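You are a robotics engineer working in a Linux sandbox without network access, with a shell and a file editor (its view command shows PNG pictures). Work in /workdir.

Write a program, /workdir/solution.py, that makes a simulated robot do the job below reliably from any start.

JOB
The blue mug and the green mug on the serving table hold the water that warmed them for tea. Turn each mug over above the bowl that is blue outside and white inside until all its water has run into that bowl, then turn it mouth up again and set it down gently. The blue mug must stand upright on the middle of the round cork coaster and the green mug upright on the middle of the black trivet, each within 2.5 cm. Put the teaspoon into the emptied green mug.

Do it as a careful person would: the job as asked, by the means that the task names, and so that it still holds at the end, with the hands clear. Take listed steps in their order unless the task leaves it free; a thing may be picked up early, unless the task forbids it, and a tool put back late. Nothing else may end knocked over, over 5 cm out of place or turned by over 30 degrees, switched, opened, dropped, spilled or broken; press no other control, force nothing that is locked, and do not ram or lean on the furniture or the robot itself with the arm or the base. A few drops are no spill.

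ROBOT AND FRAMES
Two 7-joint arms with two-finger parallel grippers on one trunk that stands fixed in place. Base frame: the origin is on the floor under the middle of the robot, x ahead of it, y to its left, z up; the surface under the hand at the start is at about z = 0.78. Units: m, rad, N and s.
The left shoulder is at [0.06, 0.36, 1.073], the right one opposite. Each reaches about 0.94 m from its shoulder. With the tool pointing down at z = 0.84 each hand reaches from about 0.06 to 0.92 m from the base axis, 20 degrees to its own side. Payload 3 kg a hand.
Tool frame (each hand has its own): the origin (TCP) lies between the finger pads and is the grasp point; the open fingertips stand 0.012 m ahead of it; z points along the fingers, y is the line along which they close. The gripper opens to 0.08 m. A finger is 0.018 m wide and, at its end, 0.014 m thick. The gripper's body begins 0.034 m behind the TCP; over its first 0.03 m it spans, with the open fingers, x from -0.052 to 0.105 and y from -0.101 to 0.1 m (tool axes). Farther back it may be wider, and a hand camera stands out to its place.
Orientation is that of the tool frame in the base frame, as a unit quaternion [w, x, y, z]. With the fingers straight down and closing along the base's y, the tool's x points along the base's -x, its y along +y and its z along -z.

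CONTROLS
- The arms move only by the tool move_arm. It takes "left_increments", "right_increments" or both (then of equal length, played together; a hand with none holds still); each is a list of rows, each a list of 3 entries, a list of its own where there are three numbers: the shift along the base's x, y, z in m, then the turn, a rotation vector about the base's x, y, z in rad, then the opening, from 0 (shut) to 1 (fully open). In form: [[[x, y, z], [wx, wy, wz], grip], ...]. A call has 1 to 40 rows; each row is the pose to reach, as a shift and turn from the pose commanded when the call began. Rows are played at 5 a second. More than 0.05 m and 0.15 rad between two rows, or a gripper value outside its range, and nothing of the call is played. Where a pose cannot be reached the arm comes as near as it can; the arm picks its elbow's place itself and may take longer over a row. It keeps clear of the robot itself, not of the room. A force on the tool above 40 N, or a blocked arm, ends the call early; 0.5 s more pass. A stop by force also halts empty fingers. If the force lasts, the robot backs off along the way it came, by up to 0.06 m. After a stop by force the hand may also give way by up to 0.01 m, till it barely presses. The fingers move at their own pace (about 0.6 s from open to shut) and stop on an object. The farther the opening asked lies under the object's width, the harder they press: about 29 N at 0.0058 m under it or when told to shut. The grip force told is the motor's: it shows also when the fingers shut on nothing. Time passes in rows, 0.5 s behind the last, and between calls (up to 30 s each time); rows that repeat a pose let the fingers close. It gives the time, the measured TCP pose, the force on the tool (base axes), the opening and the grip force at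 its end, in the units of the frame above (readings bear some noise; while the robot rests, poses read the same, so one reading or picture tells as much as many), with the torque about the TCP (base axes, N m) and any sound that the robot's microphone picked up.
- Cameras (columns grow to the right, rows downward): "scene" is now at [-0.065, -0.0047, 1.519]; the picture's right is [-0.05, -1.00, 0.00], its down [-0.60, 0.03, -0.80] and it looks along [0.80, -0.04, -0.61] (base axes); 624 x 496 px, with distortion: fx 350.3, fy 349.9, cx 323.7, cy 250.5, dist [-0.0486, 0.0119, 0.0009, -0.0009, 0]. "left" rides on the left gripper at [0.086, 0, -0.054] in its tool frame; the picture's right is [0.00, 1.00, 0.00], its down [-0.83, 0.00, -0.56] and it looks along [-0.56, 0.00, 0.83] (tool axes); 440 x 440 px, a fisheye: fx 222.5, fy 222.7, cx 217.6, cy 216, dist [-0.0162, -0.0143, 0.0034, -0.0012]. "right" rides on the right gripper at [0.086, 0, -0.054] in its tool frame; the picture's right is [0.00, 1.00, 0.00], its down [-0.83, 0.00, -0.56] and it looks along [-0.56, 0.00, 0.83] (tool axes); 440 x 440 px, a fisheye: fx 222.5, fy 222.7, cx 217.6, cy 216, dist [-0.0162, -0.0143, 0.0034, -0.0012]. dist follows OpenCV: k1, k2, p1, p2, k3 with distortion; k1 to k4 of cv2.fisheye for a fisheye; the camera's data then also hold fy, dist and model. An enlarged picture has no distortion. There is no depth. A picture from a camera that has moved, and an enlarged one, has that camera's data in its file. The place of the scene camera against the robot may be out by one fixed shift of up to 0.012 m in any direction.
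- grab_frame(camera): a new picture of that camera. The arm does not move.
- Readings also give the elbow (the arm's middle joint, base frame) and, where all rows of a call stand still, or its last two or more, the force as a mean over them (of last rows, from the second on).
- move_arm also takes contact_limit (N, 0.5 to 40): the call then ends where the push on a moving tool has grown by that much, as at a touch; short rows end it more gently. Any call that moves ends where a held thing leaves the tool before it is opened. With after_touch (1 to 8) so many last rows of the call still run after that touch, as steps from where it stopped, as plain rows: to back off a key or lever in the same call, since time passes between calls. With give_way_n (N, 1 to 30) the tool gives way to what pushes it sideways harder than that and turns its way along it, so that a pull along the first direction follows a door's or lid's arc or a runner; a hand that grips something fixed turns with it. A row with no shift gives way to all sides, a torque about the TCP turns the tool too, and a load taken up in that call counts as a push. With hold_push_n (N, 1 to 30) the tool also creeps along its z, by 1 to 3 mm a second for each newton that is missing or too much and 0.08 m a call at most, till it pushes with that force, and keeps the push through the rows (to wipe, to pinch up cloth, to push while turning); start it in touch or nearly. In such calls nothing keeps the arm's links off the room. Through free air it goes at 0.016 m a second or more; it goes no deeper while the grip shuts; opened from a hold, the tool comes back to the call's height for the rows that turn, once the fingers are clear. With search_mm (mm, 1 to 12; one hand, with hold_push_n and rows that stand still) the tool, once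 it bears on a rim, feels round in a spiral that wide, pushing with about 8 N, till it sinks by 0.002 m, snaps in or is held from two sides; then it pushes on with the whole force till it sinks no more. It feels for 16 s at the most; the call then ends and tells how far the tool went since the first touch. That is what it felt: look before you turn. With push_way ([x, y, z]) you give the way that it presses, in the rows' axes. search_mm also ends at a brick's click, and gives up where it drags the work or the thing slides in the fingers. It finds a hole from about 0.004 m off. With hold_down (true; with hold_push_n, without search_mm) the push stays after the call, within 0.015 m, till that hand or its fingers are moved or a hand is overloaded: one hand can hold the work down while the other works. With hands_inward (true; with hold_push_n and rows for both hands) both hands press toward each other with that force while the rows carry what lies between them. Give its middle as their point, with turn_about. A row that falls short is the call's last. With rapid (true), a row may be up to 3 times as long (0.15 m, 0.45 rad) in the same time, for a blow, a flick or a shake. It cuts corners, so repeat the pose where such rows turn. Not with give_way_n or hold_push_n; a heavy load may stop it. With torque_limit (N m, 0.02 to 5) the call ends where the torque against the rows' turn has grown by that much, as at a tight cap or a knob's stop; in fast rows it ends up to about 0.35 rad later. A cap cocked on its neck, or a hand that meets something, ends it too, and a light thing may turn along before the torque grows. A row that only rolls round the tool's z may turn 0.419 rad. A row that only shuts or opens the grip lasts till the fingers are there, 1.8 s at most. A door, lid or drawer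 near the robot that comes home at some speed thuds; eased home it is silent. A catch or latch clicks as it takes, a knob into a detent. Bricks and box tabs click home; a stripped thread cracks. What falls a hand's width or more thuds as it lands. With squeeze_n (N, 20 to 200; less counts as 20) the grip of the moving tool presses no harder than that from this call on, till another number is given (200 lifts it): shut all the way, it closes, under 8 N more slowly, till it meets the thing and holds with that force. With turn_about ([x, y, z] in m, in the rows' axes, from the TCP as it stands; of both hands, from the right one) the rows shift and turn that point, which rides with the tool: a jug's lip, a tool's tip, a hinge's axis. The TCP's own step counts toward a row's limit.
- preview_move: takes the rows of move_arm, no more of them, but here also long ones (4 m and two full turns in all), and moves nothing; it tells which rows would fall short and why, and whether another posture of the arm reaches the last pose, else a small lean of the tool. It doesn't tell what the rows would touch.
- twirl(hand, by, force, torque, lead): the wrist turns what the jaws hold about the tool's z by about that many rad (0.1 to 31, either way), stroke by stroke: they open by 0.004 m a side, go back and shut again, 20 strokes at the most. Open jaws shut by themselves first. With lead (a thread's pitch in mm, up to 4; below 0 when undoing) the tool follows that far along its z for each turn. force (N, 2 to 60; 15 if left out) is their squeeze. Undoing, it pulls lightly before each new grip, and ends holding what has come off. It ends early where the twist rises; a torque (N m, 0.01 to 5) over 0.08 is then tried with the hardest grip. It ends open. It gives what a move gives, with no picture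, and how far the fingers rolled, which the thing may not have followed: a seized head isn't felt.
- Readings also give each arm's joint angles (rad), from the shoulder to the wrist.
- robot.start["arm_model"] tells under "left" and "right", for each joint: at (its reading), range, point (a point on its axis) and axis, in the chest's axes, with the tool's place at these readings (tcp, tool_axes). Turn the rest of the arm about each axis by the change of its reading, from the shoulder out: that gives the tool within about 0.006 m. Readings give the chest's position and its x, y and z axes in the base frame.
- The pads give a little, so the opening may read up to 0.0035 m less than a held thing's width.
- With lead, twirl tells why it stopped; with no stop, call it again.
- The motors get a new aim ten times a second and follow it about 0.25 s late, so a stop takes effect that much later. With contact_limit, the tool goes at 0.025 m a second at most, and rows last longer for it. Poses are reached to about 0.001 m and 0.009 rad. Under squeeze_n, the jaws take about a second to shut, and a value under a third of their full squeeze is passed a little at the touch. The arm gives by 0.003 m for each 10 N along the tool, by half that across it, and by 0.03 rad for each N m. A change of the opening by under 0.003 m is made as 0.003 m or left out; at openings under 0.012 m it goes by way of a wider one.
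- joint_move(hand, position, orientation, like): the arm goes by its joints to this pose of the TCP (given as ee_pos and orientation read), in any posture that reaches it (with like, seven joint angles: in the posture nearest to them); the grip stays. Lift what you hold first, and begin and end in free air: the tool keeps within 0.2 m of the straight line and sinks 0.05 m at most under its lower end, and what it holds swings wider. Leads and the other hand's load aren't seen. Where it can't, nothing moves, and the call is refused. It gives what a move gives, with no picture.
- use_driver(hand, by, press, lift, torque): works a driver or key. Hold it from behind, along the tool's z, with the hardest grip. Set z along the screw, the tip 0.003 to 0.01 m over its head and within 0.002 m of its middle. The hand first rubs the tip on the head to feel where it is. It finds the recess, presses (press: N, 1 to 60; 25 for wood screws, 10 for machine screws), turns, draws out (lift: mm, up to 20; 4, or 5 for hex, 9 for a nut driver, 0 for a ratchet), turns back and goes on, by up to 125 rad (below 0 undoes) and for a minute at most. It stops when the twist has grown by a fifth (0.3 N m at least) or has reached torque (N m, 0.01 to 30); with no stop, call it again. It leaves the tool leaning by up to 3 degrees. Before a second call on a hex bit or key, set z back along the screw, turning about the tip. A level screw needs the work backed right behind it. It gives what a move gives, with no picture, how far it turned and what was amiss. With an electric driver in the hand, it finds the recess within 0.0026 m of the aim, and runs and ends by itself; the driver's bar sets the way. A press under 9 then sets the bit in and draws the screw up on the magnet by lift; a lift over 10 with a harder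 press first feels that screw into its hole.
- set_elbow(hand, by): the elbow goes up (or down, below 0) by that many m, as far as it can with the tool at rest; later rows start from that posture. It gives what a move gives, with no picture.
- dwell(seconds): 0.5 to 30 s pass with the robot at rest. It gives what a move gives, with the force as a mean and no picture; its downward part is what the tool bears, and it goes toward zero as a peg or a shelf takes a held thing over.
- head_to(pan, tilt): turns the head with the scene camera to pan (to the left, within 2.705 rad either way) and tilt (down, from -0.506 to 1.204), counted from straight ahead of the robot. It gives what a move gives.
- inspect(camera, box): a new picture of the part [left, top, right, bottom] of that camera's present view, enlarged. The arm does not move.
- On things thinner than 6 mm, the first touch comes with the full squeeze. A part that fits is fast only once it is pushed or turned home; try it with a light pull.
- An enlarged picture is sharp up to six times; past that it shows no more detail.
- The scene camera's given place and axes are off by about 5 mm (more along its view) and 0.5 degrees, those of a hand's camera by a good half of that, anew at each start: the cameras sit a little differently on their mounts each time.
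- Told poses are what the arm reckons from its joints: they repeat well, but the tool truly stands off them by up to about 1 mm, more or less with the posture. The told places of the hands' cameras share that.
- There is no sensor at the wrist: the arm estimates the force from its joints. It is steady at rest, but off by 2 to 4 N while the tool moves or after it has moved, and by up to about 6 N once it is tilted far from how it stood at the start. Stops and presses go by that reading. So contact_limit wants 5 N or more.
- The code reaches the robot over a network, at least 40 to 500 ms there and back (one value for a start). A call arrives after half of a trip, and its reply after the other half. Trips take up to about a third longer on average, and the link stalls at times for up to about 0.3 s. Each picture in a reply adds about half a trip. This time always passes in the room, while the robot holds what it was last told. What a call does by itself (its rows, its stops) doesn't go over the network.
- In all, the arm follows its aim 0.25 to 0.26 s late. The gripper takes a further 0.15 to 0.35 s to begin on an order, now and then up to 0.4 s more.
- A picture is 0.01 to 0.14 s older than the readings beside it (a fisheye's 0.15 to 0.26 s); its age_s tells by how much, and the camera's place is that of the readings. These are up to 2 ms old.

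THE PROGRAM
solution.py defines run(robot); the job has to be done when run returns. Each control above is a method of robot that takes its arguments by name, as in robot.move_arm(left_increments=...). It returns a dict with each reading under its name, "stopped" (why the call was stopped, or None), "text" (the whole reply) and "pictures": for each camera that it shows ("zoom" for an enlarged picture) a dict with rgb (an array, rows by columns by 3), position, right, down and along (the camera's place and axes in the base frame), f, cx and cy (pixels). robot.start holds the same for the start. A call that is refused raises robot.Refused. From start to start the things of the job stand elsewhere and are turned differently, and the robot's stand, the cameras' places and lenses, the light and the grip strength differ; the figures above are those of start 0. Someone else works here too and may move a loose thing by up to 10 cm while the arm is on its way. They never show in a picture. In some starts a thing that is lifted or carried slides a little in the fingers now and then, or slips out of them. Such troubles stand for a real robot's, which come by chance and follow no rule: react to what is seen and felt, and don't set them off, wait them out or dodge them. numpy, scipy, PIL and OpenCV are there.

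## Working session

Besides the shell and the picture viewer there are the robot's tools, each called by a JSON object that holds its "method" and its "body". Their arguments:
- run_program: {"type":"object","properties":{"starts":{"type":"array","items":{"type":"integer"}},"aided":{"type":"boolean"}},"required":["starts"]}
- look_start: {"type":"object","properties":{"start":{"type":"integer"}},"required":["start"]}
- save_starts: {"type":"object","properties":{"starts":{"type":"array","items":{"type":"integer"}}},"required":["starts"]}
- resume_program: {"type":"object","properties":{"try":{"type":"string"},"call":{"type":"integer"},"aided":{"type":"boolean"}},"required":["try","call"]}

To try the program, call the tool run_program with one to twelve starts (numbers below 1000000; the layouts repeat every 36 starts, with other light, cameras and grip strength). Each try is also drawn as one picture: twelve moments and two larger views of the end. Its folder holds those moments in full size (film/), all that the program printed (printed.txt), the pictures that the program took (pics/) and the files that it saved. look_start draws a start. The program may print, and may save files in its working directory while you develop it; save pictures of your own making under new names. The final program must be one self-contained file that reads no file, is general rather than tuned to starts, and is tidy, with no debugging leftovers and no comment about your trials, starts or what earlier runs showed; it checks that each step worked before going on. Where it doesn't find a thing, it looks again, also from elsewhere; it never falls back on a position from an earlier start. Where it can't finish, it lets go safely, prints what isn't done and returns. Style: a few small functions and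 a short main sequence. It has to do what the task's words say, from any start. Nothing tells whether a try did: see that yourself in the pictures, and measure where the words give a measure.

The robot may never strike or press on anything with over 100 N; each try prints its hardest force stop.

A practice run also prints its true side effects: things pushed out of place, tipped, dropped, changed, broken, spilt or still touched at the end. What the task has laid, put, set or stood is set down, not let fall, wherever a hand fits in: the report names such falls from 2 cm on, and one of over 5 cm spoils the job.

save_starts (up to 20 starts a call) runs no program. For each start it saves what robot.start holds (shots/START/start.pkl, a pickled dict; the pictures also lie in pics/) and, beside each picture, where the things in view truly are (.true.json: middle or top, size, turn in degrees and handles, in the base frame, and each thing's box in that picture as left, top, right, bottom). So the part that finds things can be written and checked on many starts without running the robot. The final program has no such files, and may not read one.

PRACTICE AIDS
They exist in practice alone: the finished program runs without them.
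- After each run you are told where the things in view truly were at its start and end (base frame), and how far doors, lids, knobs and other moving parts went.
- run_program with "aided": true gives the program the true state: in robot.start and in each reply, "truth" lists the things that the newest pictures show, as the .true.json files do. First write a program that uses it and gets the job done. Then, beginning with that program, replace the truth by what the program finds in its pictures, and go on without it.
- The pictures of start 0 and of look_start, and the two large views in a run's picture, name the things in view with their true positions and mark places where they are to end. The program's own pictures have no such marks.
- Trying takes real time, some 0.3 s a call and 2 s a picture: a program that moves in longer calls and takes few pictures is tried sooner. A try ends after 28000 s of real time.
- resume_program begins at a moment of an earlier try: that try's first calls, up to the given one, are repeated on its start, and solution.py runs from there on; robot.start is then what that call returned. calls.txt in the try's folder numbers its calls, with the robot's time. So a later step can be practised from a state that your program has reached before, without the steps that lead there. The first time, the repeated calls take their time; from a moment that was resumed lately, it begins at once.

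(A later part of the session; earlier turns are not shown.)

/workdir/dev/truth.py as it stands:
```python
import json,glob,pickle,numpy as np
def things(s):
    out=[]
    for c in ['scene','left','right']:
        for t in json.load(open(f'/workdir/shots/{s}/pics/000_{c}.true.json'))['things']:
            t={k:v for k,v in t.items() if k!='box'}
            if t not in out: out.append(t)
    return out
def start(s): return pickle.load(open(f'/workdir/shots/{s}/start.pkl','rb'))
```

```bash
cd /workdir/dev; cat p4_job.py
```

```text
# ---------------------------------------------------------------- the table

Load = namedtuple("Load", "name pose")  # a held thing and its pose in the tool frame


class Table:
    """Where the things stand as last seen, and what has been done with them."""

    def __init__(self, robot):
        self.robot, self.arms = robot, (Arm(robot, "left"), Arm(robot, "right"))
        self.poses, self.unseen = {}, [*THINGS]
        self.emptied, self.spoon_in_mug = set(), False

    def crockery(self, without=None):
        """What the hands must miss, as upright cylinders (x, y, radius, top); the table comes first."""
        rows = [(0, 0, 9, TABLE)]
        for name, pose in self.poses.items():
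            if name in ROUND and name != without:
                rows.append((*pose[:2, 3], ROUND[name].radius + 0.002, pose[2, 3] + ROUND[name].height))
                if name in MATS:
                    rows.append((*carry(pose, HANDLE)[0, :2], 0.015, pose[2, 3] + 0.085))
        return np.array(rows)

    def level(self, pose):
        """The height of what a mug there stands on."""
        mats = [mat for mat in MATS.values() if mat in self.poses and apart(pose, self.poses[mat]) < ROUND[mat].radius]
        return TABLE + max((ROUND[mat].height for mat in mats), default=0)

    def match(self, view, name, middle, reach):
        """The score and the pose of the best match for a thing."""
        if name == "teaspoon":
            return find_spoon(view, middle, reach)
        level = self.poses[name][2, 3] if name in self.poses else TABLE
        score, pose = find_round(view, ROUND[name], middle, reach, level)
        if name in MATS and abs(self.level(pose) - level) > 0.001:
            return find_round(view, ROUND[name], place(pose)[:2], 0.04, self.level(pose))
        return score, pose

    def find(self, views, name, middle, reach):
        """Note a thing's pose if these views show it. At its last place less will do: it may be partly covered."""
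        last = self.poses.get(name)
        areas = [(middle, reach, 0.46)] + ([] if last is None else [(place(last)[:2], 0.03, 0.28)])
        for middle, reach, least in areas:
            score, pose = max((self.match(view, name, middle, reach) for view in views), key=lambda match: match[0])
            if score > least:
                self.poses[name] = upright(place(pose), heading(last)) if name in MATS and last is not None else pose
                return True
        return False

    def zoom(self, points, reach):
        """The head camera's enlarged views around these points, reaching that many pixels sideways."""
        self.robot.head_to(pan=0, tilt=0.72)
        whole = View(self.robot.grab_frame(camera="scene")["pictures"]["scene"])
        boxes = whole.pixels(points)[:, None] + np.outer((-1, 1), (reach, 0.8 * reach))
        return [View(self.robot.inspect(camera="scene", box=[int(edge) for edge in box.flat])["pictures"]["zoom"])
                for box in boxes]

    def overviews(self):
        """Views of the whole table: the head's, and after that each hand's from above."""
        yield self.zoom(vector(0.76, (0.33, -0.03, -0.4), TABLE + 0.03), 100)
        for arm in self.arms:
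            arm.swing(aim((0.6, 0.22 * arm.outward, HIGH), 0, 0.7), PARKED)
            view = arm.view()
            arm.park()
            yield [view]

    def survey(self):
        """Find all the things anew, with the arms out of the way."""
        self.unseen = [*THINGS]
        for arm in self.arms:
            arm.park()
        for views in self.overviews():
            self.unseen = [name for name in self.unseen if not self.find(views, name, *TABLE_TOP)]
            self.spoon_in_mug &= "teaspoon" in self.unseen
            if self.unseen == (["teaspoon"] if self.spoon_in_mug else []):
                break

    def need(self, *names):
        for name in set(names).intersection(self.unseen):
            raise Trouble(f"the {name} is nowhere to be seen")

    def look(self, view, name, handle=False):
        """Measure a thing in a hand camera's view; give how far off it was believed to be."""
        before = self.poses[name]
        if not self.find([view], name, place(before)[:2], 0.14):
            raise Trouble(f"the {name} is not where it was")
        if handle and name in MATS:
            self.poses[name] = find_handle(view, ROUND[name], self.poses[name])
        return strides(before, self.poses[name], 1, 12)

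    def send_arm(self, name, goal, options, ranges):
        """Start an arm on the best of these paths to a thing; the arm nearer the goal has the first try."""
        for arm in sorted(self.arms, key=lambda arm: norm(arm.model.shoulder - place(self.poses[goal]))):
            with suppress(OutOfReach):
                return arm, arm.enter(partial(options, arm), ranges, self.crockery(without=name))
        raise OutOfReach(f"neither arm can take the {name} where it has to go")


# ---------------------------------------------------------------- taking and laying down

def backed(tools, by):
    return tools @ frame((0, 0, -by))


def sighting(arm, tools, target, inward):
    """The tool's poses, shifted level so that its camera sees the target beside what it holds."""
    eye, ray = carry(tools, [CAMERA])[..., 0, :], tools[..., :3, :3] @ (-inward, -0.5 * arm.outward, 0.7)
    shift = target - eye - ray * (target[2] - eye[..., 2:]) / np.minimum(ray[..., 2:], -0.5)
    return frame(shift * (1, 1, 0)) @ tools


def look_past_load(arm):
    """The view of what lies around the held thing; it also shows how a mug sits in the fingers."""
    view, (name, held) = arm.view(), arm.load
    if name in MATS:
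        arm.load = Load(name, find_held_mug(view, ROUND[name], arm.pose, held))
        if norm(place(inv(arm.load.pose)) - BAR) > 0.011:
            raise Trouble(f"the {name} has slid in the fingers")
    view.hide(carry(arm.pose @ arm.load.pose, MUG_OUTLINE if name in MATS else SPOON_OUTLINE))
    return view


def pick_up(table, arm, name, grasp, widths, lift):
    """Close in on a thing, measuring it anew at each halt, take it and lift it."""
    for back, leeway in ((0.04, 0.05), (0, 0.015)):
        if table.look(arm.view(), name, handle=True) > leeway:
            raise Trouble(f"the {name} is not where the hand was going")
        tool = backed(table.poses[name] @ grasp, back)
        arm.move([tool], 0.6 if back else 0.15, touch=None if back else 7)
    if norm(place(arm.pose) - place(tool)) > 0.003:
        raise Trouble(f"the fingers met something on their way to the {name}")
    arm.fingers(0)
    if not widths[0] < arm.read("opening") < widths[1]:
        raise Trouble(f"the fingers missed the {name}")
    arm.load = Load(name, inv(grasp))
    arm.move([raised(tool, lift)], 0.4)


def let_go(arm):
    arm.load = None
    arm.fingers(OPEN)
    arm.move([backed(arm.pose, 0.06)], 0.5, strict=False)


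def lay_down(table, arm, goal, strict=True):
    """Bring the held thing over its goal, lower it gently till it touches, and let go."""
    table.poses[arm.load.name] = goal
    tool = goal @ inv(arm.load.pose)
    arm.move([raised(tool, max(place(arm.pose)[2] - place(tool)[2], 0.02)), raised(tool, 0.02)], 0.7, strict=strict)
    if strict:
        look_past_load(arm)
    tool = goal @ inv(arm.load.pose)
    arm.move([raised(tool, 0.01)], 0.3, strict=strict)
    if not arm.move([raised(tool, -0.02)], 0.07, touch=5, strict=strict) and strict:
        raise Trouble(f"the {arm.load.name} found nothing to stand on")
    let_go(arm)


def free_hands(table):
    """After a mishap: put back whatever is still held, and draw the hands away."""
    for arm in table.arms:
        with suppress(Trouble, table.robot.Refused):
            if arm.load:
                lay_down(table, arm, table.poses[arm.load.name], strict=False)
        if arm.grip < OPEN or place(arm.pose)[2] < CLEAR + 0.05:
            let_go(arm)


# ---------------------------------------------------------------- the mugs

# The ways of pouring: heading, its change, how late the tool levels out, its roll and which way,
# the mug's tilt in the end, and how far the lip stays short of the bowl's middle.
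POURS = ((-1, 1), (-0.6, 0.6), (1, 3), (2.75, np.pi), (-0.3, 1), (2.3, 2.7), (0, 0.03))
TURNS = ((-1.2, 1.2),)


def handle_grasp(dip):
    """The tool's pose on the outer bar of the handle, in the mug's frame."""
    return aim(BAR, 0, dip)


def pour_paths(table, arm, held, *manner):
    """Paths that roll a held mug over with its lowest lip above the bowl, and their costs."""
    start, swing, delay, roll, sense, turned, short = np.asarray(manner)[..., None]
    bowl = table.poses["bowl"]
    done, way = np.linspace(0, 1, 15), arm.bearing(bowl)
    level = np.arctan2(-held[..., 2, 2], held[..., 0, 2])[..., None]
    dip = level + (np.pi - turned - 2 * level) * done ** delay
    tools = aim((0, 0, 0), way + start + swing * done, dip, np.copysign(roll, sense * arm.outward) * done)
    mugs = tools @ held[..., None, :, :]
    axis = mugs[..., :3, 2]
    down = axis * axis[..., 2:] - (0, 0, 1)
    down[..., 0, :] = down[..., 1, :] * (1, 1, 0)
    down /= norm(down, axis=-1, keepdims=True)
    heel = place(mugs) + MUG_RADIUS * down
    lip = heel + MUG_HEIGHT * axis
    hand = (carry(tools, HAND[:, :3])[..., 2] - HAND[:, 3]).min(-1) + 0.01
    rise = CLEAR - np.min([lip[..., 2], heel[..., 2], hand], 0)
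    shift = place(bowl) - short[..., None] * vector(np.cos(way), np.sin(way), 0) - 0.01 * down[..., 5:6, :] - lip
    shift[..., 2] = rise
    fall = (lip[..., 2] + rise - CLEAR)[..., 6:10].max(-1)
    beyond = np.maximum((place(mugs) + shift)[..., 0].max(-1) + MUG_RADIUS - place(bowl)[0] - 0.08, 0)
    return frame(shift) @ tools, 3 * (fall + beyond + short[..., 0]) - 0.15 * turned[..., 0]


def mat_spot(table, arm, name, turn):
    """The mug's pose on the middle of its mat, with the handle that far from pointing at the arm."""
    top = raised(table.poses[MATS[name]], ROUND[MATS[name]].height)
    return upright(place(top), arm.bearing(top) + turn)


def stand_paths(table, arm, name, held, turn):
    """Paths that sight a mug's mat and stand the mug on it, and their costs."""
    middle = place(mat_spot(table, arm, name, 0))
    tool = mat_spot(table, arm, name, turn) @ inv(held)
    above = raised(tool, CLEAR + 0.01 - middle[2])
    return join(sighting(arm, above, middle, 0.7), above, tool, backed(tool, 0.06)), 0.1 * np.abs(turn)


def take_mug(table, name):
    """Take a mug by its handle, with an arm and in a posture that also suit what comes next."""
    full, mug = name not in table.emptied, table.poses[name]

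    def options(arm, dip, *manner):
        tool, held = mug @ handle_grasp(dip), inv(handle_grasp(dip))
        onward, cost = pour_paths(table, arm, held, *manner) if full else stand_paths(table, arm, name, held, *manner)
        survey = mug @ aim((-0.11, 0, 0.29), 0, 0.6) @ frame(-CAMERA)
        path = join(survey, backed(tool, 0.05), tool, raised(tool, 0.11), onward[..., 0, :, :])
        return chain(path, onward), cost + 0.3 * np.abs(dip - 0.6)

    arm, (dip, *manner) = table.send_arm(name, MATS[name], options, ((0.45, 1.2), *(POURS if full else TURNS)))
    pick_up(table, arm, name, handle_grasp(dip), (0.008, 0.02), 0.11)
    look_past_load(arm)
    return arm, manner


def pour(table, arm, manner):
    """Turn the held mug over above the bowl, and back. It is sighted past the half-tilted mug."""
    name = arm.load.name

    def options(*manner):
        return pour_paths(table, arm, arm.load.pose, *manner)

    arm.move(options(*manner)[0][:1], 0.7)
    manner = arm.choose(options, POURS, table.crockery(without=name))
    for _ in range(5):
        path = options(*manner)[0]
        arm.move(path[:3], 0.6)
        planned = arm.pose @ arm.load.pose
        off = table.look(look_past_load(arm), "bowl") + strides(planned, arm.pose @ arm.load.pose, 1, 12)
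        if off < 0.02:
            break
        arm.move(path[1::-1], 0.6)
        manner = arm.choose(options, POURS, table.crockery(without=name))
    else:
        raise Trouble("the bowl does not stay in place")
    path = options(*manner)[0]
    try:
        arm.move(path[2:], 0.5)
        arm.reading = arm.robot.dwell(seconds=2)
        turned = arm.pose
    finally:
        arm.move(path[strides(arm.pose, path, 1, 1).argmin()::-1], strict=False)
    look_past_load(arm)
    if tilt(turned @ arm.load.pose) < 2:
        raise Trouble(f"the {name} was not turned over far enough")
    table.emptied.add(name)


def set_down(table, arm):
    """Stand the held mug on the middle of its mat."""
    name = arm.load.name

    def options(turn):
        return stand_paths(table, arm, name, arm.load.pose, turn)

    for _ in range(3):
        turn, = arm.choose(options, TURNS, table.crockery(without=name))
        arm.move(options(turn)[0][:1])
        if table.look(look_past_load(arm), MATS[name]) < 0.04:
            return lay_down(table, arm, mat_spot(table, arm, name, turn))
    raise Trouble(f"the {MATS[name]} does not stay in place")


def serve(table, name):
    table.need(name, MATS[name], "bowl")
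    arm, manner = take_mug(table, name)
    if name not in table.emptied:
        pour(table, arm, manner)
    set_down(table, arm)


def is_served(table, name):
    seen = {name, MATS[name]}.isdisjoint(table.unseen)
    return name in table.emptied and seen and apart(table.poses[name], table.poses[MATS[name]]) < 0.02


# ---------------------------------------------------------------- the teaspoon

# The ways of taking it: where along it, the tool's dip toward the scoop, its side, and its skew.
END_GRASPS = ((-0.035, -0.031), (0.8, 1.7), (-1, 1), (-0.35, 0.35))
ANY_GRASPS = ((-0.035, 0.012), (0.8, 2.3), (-1, 1), (-0.6, 0.6))
INSERTIONS = ((-4, 4), (-0.1, 0.35))  # the way the spoon's hollow faces, and its lean


def spoon_grasp(along, dip, side, skew=0):
    """The tool's pose on the spoon's handle, its fingertips just off the table, in the spoon's frame.

    A skew keeps the hand off a neighbour; the closing fingers turn the spoon into line.
    """
    height = 0.001 + 0.012 * np.sin(dip) + 0.009 * np.abs(np.cos(dip))
    return aim(vector(along, 0, height), skew, dip, np.pi * (side > 0))


def insert_paths(table, arm, held, way, lean):
    """Paths that sight the green mug and lower a held spoon to its floor, scoop first, and their costs.

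    The tip is aimed past the middle, so that it still goes in if the spoon has sagged in the fingers.
    """
    mug = place(table.poses["green mug"])
    tip = upright(mug, way) @ frame((0.016, 0, MUG_FLOOR + 0.002), vector(0, np.pi / 2 - lean, 0))
    tool = tip @ frame(-SPOON_TIP) @ inv(held)
    flat = upright(mug + (0, 0, 0.2), way) @ inv(held)
    path = join(sighting(arm, flat, mug + (0, 0, MUG_HEIGHT), 0.35), raised(tool, 0.12), tool, backed(tool, 0.06))
    return path, 0.2 * np.abs(lean - 0.25)


def take_spoon(table, goal, grasps, onward, ranges):
    """Take the spoon by its handle, with an arm and in a posture that also suit the onward paths."""

    def options(arm, along, dip, side, skew, *manner):
        tool = table.poses["teaspoon"] @ spoon_grasp(along, dip, side, skew)
        paths, cost = onward(arm, inv(spoon_grasp(along, dip, side)), *manner)
        beyond = np.maximum(carry(tool, HAND[:10, :3])[..., 0].max(-1) - 0.82, 0)
        path = join(backed(tool, 0.13), tool, raised(tool, 0.15))
        return chain(path, paths), cost + 0.15 * np.abs(dip - 1.3) + 0.8 * np.abs(skew) + 4 * beyond

    arm, values = table.send_arm("teaspoon", goal, options, grasps + ranges)
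    pick_up(table, arm, "teaspoon", spoon_grasp(*values[:4]), (0.002, 0.016), 0.15)
    arm.load = Load("teaspoon", inv(spoon_grasp(*values[:3])))
    return arm, values[4:]


def lay_spoon_ready(table):
    """Lay the spoon on a free spot from which the arm on the green mug's side can take it there."""
    mug = table.poses["green mug"]
    side = np.sign(place(mug)[1])

    def spot(x, y, way):
        return upright(vector(place(table.poses["trivet"])[0] + x, side * y, TABLE), -side * way)

    def options(arm, held, x, y, way):
        tool = spot(x, y, way) @ inv(held)
        gap = clearance(carry(spot(x, y, way), SPOON_OUTLINE), 0, table.crockery()[1:])
        return join(raised(tool, 0.15), tool, backed(tool, 0.06)), 30 * np.maximum(0.04 - gap, 0) - y + 0.1 * np.abs(way - 0.9)

    arm, manner = take_spoon(table, "teaspoon", ANY_GRASPS, options, ((-0.02, 0.05), (-0.1, 0.1), (0.3, 1.7)))
    lay_down(table, arm, spot(*manner))


def insert_spoon(table, arm):
    """Lower the held spoon into the green mug, and let go once it stands there."""

    def options(*manner):
        return insert_paths(table, arm, arm.load.pose, *manner)

    for _ in range(3):
        manner = arm.choose(options, INSERTIONS, table.crockery())
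        arm.move(options(*manner)[0][:1])
        if table.look(look_past_load(arm), "green mug") < 0.04:
            break
    else:
        raise Trouble("the green mug does not stay in place")
    _, above, tool, _ = options(*manner)[0]
    arm.move([above])
    arm.move([tool], 0.2, touch=5)
    if place(arm.pose)[2] > place(tool)[2] + 0.025:
        arm.move([above], 0.5)
        raise Trouble("the teaspoon met something on its way into the mug")
    let_go(arm)


def put_spoon(table):
    """Put the spoon into the green mug, and see that its handle has appeared above the rim."""
    table.need("teaspoon", "green mug")
    if "green mug" not in table.emptied:
        raise Trouble("the green mug is not empty yet")
    mouth = carry(table.poses["green mug"], [(0, 0, MUG_HEIGHT + 0.01)])
    before, = table.zoom(mouth, 60)
    try:
        arm, _ = take_spoon(table, "green mug", END_GRASPS, partial(insert_paths, table), INSERTIONS)
    except OutOfReach:
        return lay_spoon_ready(table)
    insert_spoon(table, arm)
    arm.park()
    after, = table.zoom(mouth, 60)
    if share_changed(before, after, mouth + spread(3000, (-0.055, 0.055), (-0.055, 0.055), (0, 0))) < 0.003:
        raise Trouble("the teaspoon does not show in the mug")
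    table.spoon_in_mug = True


# ---------------------------------------------------------------- the job

def open_steps(table):
    """What is still to be done, in order."""
    steps = {f"empty the {name} and stand it on the {mat}": partial(serve, name=name)
             for name, mat in MATS.items() if not is_served(table, name)}
    if not table.spoon_in_mug:
        steps["put the teaspoon into the green mug"] = put_spoon
    return steps


def attempt(table, task, step):
    try:
        step(table)
    except (Trouble, table.robot.Refused) as trouble:
        print(f"Trying to {task}: {trouble}.")
        free_hands(table)


def run(robot):
    table, tries = Table(robot), Counter()
    while True:
        attempt(table, "find the things", Table.survey)
        steps = open_steps(table)
        task = next((task for task in steps if tries[task] < TRIES), None)
        if task is None:
            break
        tries[task] += 1
        attempt(table, task, steps[task])
    print("Not done: " + "; ".join(steps) + "." if steps else "Done.")
```

```bash
cd /workdir/dev; cat hn.py; echo ------; cat dbg.py; echo ------; cat sh.py; echo ------; cat build.sh; echo -----
```

```text
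def fit_edge(view, thing, top, limits=(0.02, 0.02)):
    spokes, offsets = circle(1, count=72), np.zeros(len(limits))

    def misses(offsets, rays):
        pose = top(*offsets)
        hits = view.eye + rays * ((place(pose) - view.eye) @ pose[:3, 2] / (rays @ pose[:3, 2]))[:, None]
        return np.r_[0.05 * offsets, norm(hits - place(pose), axis=1) - thing.radius]

    for window in WIN:
        points = carry(top(*offsets), spokes[:, None] * (thing.radius + np.linspace(-window, window, 41))[:, None])
        profile = view.sample(thing.shade, points) - (view.sample(thing.wall, points) if thing.wall else 0)
        drop = np.nan_to_num(profile[:, :-12] - profile[:, 12:])
        found = drop.max(1) > 0.3
        if found.sum() < 10:
            return top(*offsets), 0.0
        weight = np.maximum(drop - 0.7 * drop.max(1, keepdims=True), 0)[found, :, None]
        rays = (weight * points[found, 6:-6]).sum(1) / weight.sum(1) - view.eye
        fit = least_squares(misses, offsets, bounds=(np.negative(limits), limits), loss="cauchy", f_scale=FS, args=(rays,))
        offsets = fit.x
    return top(*offsets), np.sum(np.exp(-(fit.fun[len(limits):] / TOL) ** 2)) / len(spokes)

def find_held_mug(view, thing, tool, prior):
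    def rim(slide, swing, x, y, z, sag):
        return tool @ frame(turn=(0, -swing - sag / 0.05, 0)) @ inv(prior) @ frame((x - 0.2 * (slide + z), y, MUG_HEIGHT - slide - z))

    fits = [fit_edge(view, thing, partial(rim, slide, swing), (LX, 0.003, LZ, 0.01)) for slide in SL for swing in SW]
    top, share = max(fits, key=lambda fit: fit[1] - W * strides(fit[0], rim(*np.zeros(6)), 0.3, 3))
    return inv(tool) @ top @ frame((0, 0, -MUG_HEIGHT)), share, 0
------


# ---- dev only
import pickle as _pk, traceback as _tb, time as _time
np.set_printoptions(precision=3, suppress=True, linewidth=220)
_D = {"truth": [], "n": 0, "log": [], "f": open("dbg.txt", "w")}


def _p(*a):
    print(*a, file=_D["f"], flush=True)


class _Spy:
    def __init__(s, robot):
        s._r, s.start, s.Refused = robot, robot.start, robot.Refused

    def __getattr__(s, name):
        def call(**kw):
            _D["n"] += 1
            try:
                r = getattr(s._r, name)(**kw)
            except s.Refused as e:
                _p("   REFUSED", name, e)
                raise
            if r.get("truth"):
                _D["truth"] = r["truth"]
            side = kw.get("hand") or ("left" if "left_increments" in kw else "right" if "right_increments" in kw else None)
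            if side:
                _p(f"   #{_D['n']} {r['clock']:.0f}s {name[:5]} {side[0]} {len(kw.get(side + '_increments', []))}", np.array(r[side + "_ee_pos"]),
                   np.round(r[side + "_joint angles"], 2), "F", np.array(r[side + "_wrist_force"]), "op", r[side + "_opening"], r[side + "_gripper_force"],
                   "STOP " + str(r["stopped"]) if r["stopped"] else "", [l for l in r["text"].split("\n") if "sound" in l.lower() or "heard" in l.lower()] or "")
            for cam, pic in r.get("pictures", {}).items():
                _D["pic"] = (cam, {k: v for k, v in pic.items()})
            return r
        return call


def _tpose(t):
    y = np.radians(t.get("yaw", 0))
    c = np.array(t["centre"])
    if t["name"] == "mug":
        c = c - 0.018 * np.array([np.cos(y), np.sin(y), 0])
    return c


def _true(name, at):
    ts = [t for t in _D["truth"] if t["name"].split()[-1] == name.split()[-1] and "centre" in t]
    if not ts:
        return ""
    t = min(ts, key=lambda t: norm(_tpose(t)[:2] - at[:2]))
    return f"err {((at - _tpose(t)) * 1e3).round(1)} yaw {t.get('yaw')} tilt {t.get('tilt')} z {t.get('foot_top_z')}"


_find, _search, _run, _look, _past, _survey, _print = Table.match, search, run, Table.look, look_past_load, Table.survey, print


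def _find2(self, view, name, middle, reach):
    score, pose = _find(self, view, name, middle, reach)
    if np.ndim(reach) == 0 or score > 0.3:
        _p(f" #{_D['n']} find {name} {score:.2f}", place(pose), f"h {np.degrees(heading(pose)):.0f}", _true(name, place(pose)))
    return score, pose


def look_past_load(arm):
    before = arm.load
    try:
        return _past(arm)
    finally:
        name, new = arm.load
        thing = arm.pose @ new
        mid = carry(thing, [(0, 0, 0.0475 if name in MATS else 0.007)])[0]
        _p(f" #{_D['n']} held {name}", place(new) * 1e3, f"dip {np.degrees(np.arctan2(-new[2, 2], new[0, 2])):.1f} tilt {np.degrees(tilt(thing)):.0f} h {np.degrees(heading(thing)):.0f}", _true(name, mid))
        _D["log"].append((_D["n"], "held", name, arm.pose, before.pose, new, _D["truth"], _D["pic"]))


def search(rate, ranges):
    v = _search(rate, ranges)
    r, c = rate(v[:, None])
    _p(f" plan room {r[0]:.2f} cost {np.ravel(c)[0]:.2f}", v[7:] if len(v) > 8 else v)
    return v


def _look2(self, view, name, *a, **k):
    off = _look(self, view, name, *a, **k)
    _p(f"  look {name} off {off * 1e3:.1f} heading {np.degrees(heading(self.poses[name])):.1f}")
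    return off


def _survey2(self):
    _survey(self)
    _p("SURVEY unseen", self.unseen, [f"{n} {apart(self.poses[n], self.poses[m]) * 1e3:.0f}" for n, m in MATS.items() if n in self.poses and m in self.poses])


_share = share_changed


def share_changed(*a):
    _p(" changed", _share(*a))
    return _share(*a)


def print(*a, **k):
    if not k:
        _print("PRINT", *a, file=_D["f"])
    _print(*a, **k)


Table.match, Table.look, Table.survey = _find2, _look2, _survey2


def run(robot):
    try:
        _run(_Spy(robot))
    except Exception:
        _tb.print_exc()
    _pk.dump(_D["log"], open("log.pkl", "wb"))
------
import sys,re
# usage: sh.py run from to  (compact log)
L=open(f'/workdir/runs/{sys.argv[1]}/dbg.txt').read().split('\n'); a,b=int(sys.argv[2]),int(sys.argv[3]); n=0
for l in L:
    m=re.search(r'#(\d+)',l)
    if m: n=int(m.group(1))
    if a<=n<=b:
        if len(sys.argv)<5: l=re.sub(r'\] \[[^\]]*\] F',r'] F',l)
        print(re.sub(r' +',' ',l)[:210])
------
#!/bin/sh
cd /workdir/dev
cat p1_geo.py p2_vision.py p3_arm.py p4_job.py > ../solution.py
if [ "$1" = dbg ]; then cat dbg.py >> ../solution.py; fi
python3 -m py_compile ../solution.py; rm -rf ../__pycache__
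-----
```

```bash
cd /workdir/dev; cat sim.py; ls ../runs | tail -50
```

```text
"""kinematic-only fake robot for planner tests"""
import sys,time,pickle,types
src=''.join(open('/workdir/dev/'+f).read() for f in ['p1_geo.py','p2_vision.py','p3_arm.py','p4_job.py'])
exec(compile(src,'solution','exec'))
from truth import start
np.set_printoptions(precision=2,suppress=True,linewidth=220)
L=pickle.load(open('/workdir/dev/layouts.pkl','rb'))
class Fake:
    class Refused(Exception): pass
    def __init__(s,st):
        s.start=st; s.M={k:Model(st,k) for k in('left','right')}; s.q={k:np.array(st[k+'_joint angles']) for k in s.M}; s.g={k:1 for k in s.M}; s.rows=0; s.minm=9
    def rep(s):
        r={'stopped':None,'pictures':{}}
        for k,M in s.M.items():
            P=M.forward(s.q[k][None])[0][0]
            r[k+'_ee_pos']=place(P); r[k+'_orientation']=np.roll(Rotation.from_matrix(P[:3,:3]).as_quat(),1); r[k+'_joint angles']=s.q[k]; r[k+'_opening']=max(0.0138,s.g[k]*.08)
        return r
    def move_arm(s,**kw):
        for k,M in s.M.items():
            if k+'_increments' in kw:
                P=M.forward(s.q[k][None])[0][0]; rows=kw[k+'_increments']; assert len(rows)<=40
                for d,w,g in rows:
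                    G=frame(turn=w)@P; G[:3,3]=place(P)+d; s.g[k]=g; s.rows+=1
                    for _ in range(4): s.q[k]=np.clip(M.toward(s.q[k][None],G[None])[0],M.low,M.high)
                    s.minm=min(s.minm,np.minimum(s.q[k]-M.low,M.high-s.q[k]).min())
        return s.rep()
    def joint_move(s,hand,position,orientation,like):
        G=frame(position,Rotation.from_quat(np.roll(orientation,-1)).as_rotvec()); q=np.array(like)[None]+np.random.normal(0,.03,7)
        for _ in range(20): q=s.M[hand].toward(q,G[None])
        s.q[hand]=q[0]; return s.rep()
    def dwell(s,seconds): return s.rep()
log=[]
_search=search
def search(rate,ranges):
    v=_search(rate,ranges); r,c=rate(v[:,None]); log.append(f'{r[0]:.2f}')
    if len(v)==16: log.append(f'a{np.degrees(v[8]):.0f}')
    if len(v)==15: log.append(f'lay{v[8:]}')
    if len(v)==14: log.append(f'd{np.degrees(v[9]):.0f}{"f" if v[10]>0 else ""} k{v[11]:.2f} l{v[13]:.2f}')
    return v
Arm.view=lambda s:None
look_past_load=lambda arm:None
Table.look=lambda s,view,name,handle=0:0.0
def _survey(T):
    for a in T.arms: a.park()
    T.unseen=[]
Table.zoom=lambda *a:[0]
share_changed=lambda *a:1
Table.survey=_survey
_move=Arm.move
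def _mv(s,path,speed=1.0,touch=None,strict=True):
    if touch and speed==0.07 : path=[raised(path[0],.02)]
    _move(s,path,speed,None,strict); return bool(touch)
Arm.move=_mv
_enter=Arm.enter
def _en(s,*a):
    log.append(s.side[0].upper())
    try: return _enter(s,*a)
    except OutOfReach: log.append('x'); raise
Arm.enter=_en
_init=Table.__init__
def _in(T,R):
    _init(T,R); s=R.layout
    for n in ROUND: T.poses[n]=upright((*s[n],TABLE))
    T.poses['teaspoon']=upright((*s['spoon'][0],TABLE),np.radians(s['spoon'][1]))
Table.__init__=_in
_print=print
print=lambda *a,**k:log.append('<'+a[0][-30:]+'>')
if __name__=='__main__':
  for s in (map(int,sys.argv[1:]) if len(sys.argv)>1 else range(36)):
    R=Fake(start(s%36)); R.layout=dict(L[s%36]); t0=time.time(); log.clear()
    if s>=36:
        g=np.random.default_rng(s); n=['blue mug','green mug','bowl','coaster','trivet','spoon'][g.integers(6)]
        for _ in range(100):
            a=g.uniform(0,7); d=g.uniform(.05,.1)*np.array([np.cos(a),np.sin(a)])
            at=np.array(R.layout[n][0] if n=='spoon' else R.layout[n])+d
            rad=lambda k: .06 if k=='spoon' else ROUND[k].radius+.01
            if at[0]>.6 and all(norm(at-np.array(v[0] if k=='spoon' else v))>rad(k)+rad(n) for k,v in R.layout.items() if k!=n): break
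        R.layout[n]=(at,R.layout[n][1]+g.uniform(-30,30)) if n=='spoon' else at
        log.append(f'{n}{d}')
    run(R)
    _print(s,' '.join(log),f'min {R.minm:.2f} rows {R.rows} {time.time()-t0:.0f}s',flush=True)
007_start0
008_start0
009_start0
010_start0
010_start15
010_start8
011_start0
011_start8
012_start1
012_start2
012_start24
012_start3
013_start1
013_start2
014_start1
014_start2
015_start1
015_start2
016_start2
017_start2
018_start1
018_start24
018_start3
018_start40
019_start1
020_start40
021_start17
022_start5
023_start10
023_start11
023_start21
023_start5
023_start6
023_start7
023_start8
023_start9
024_start5
024_start8
025_start11
025_start14
025_start2
025_start8
026_start14
026_start17
026_start2
026_start20
026_start23
026_start26
026_start5
026_start8
```

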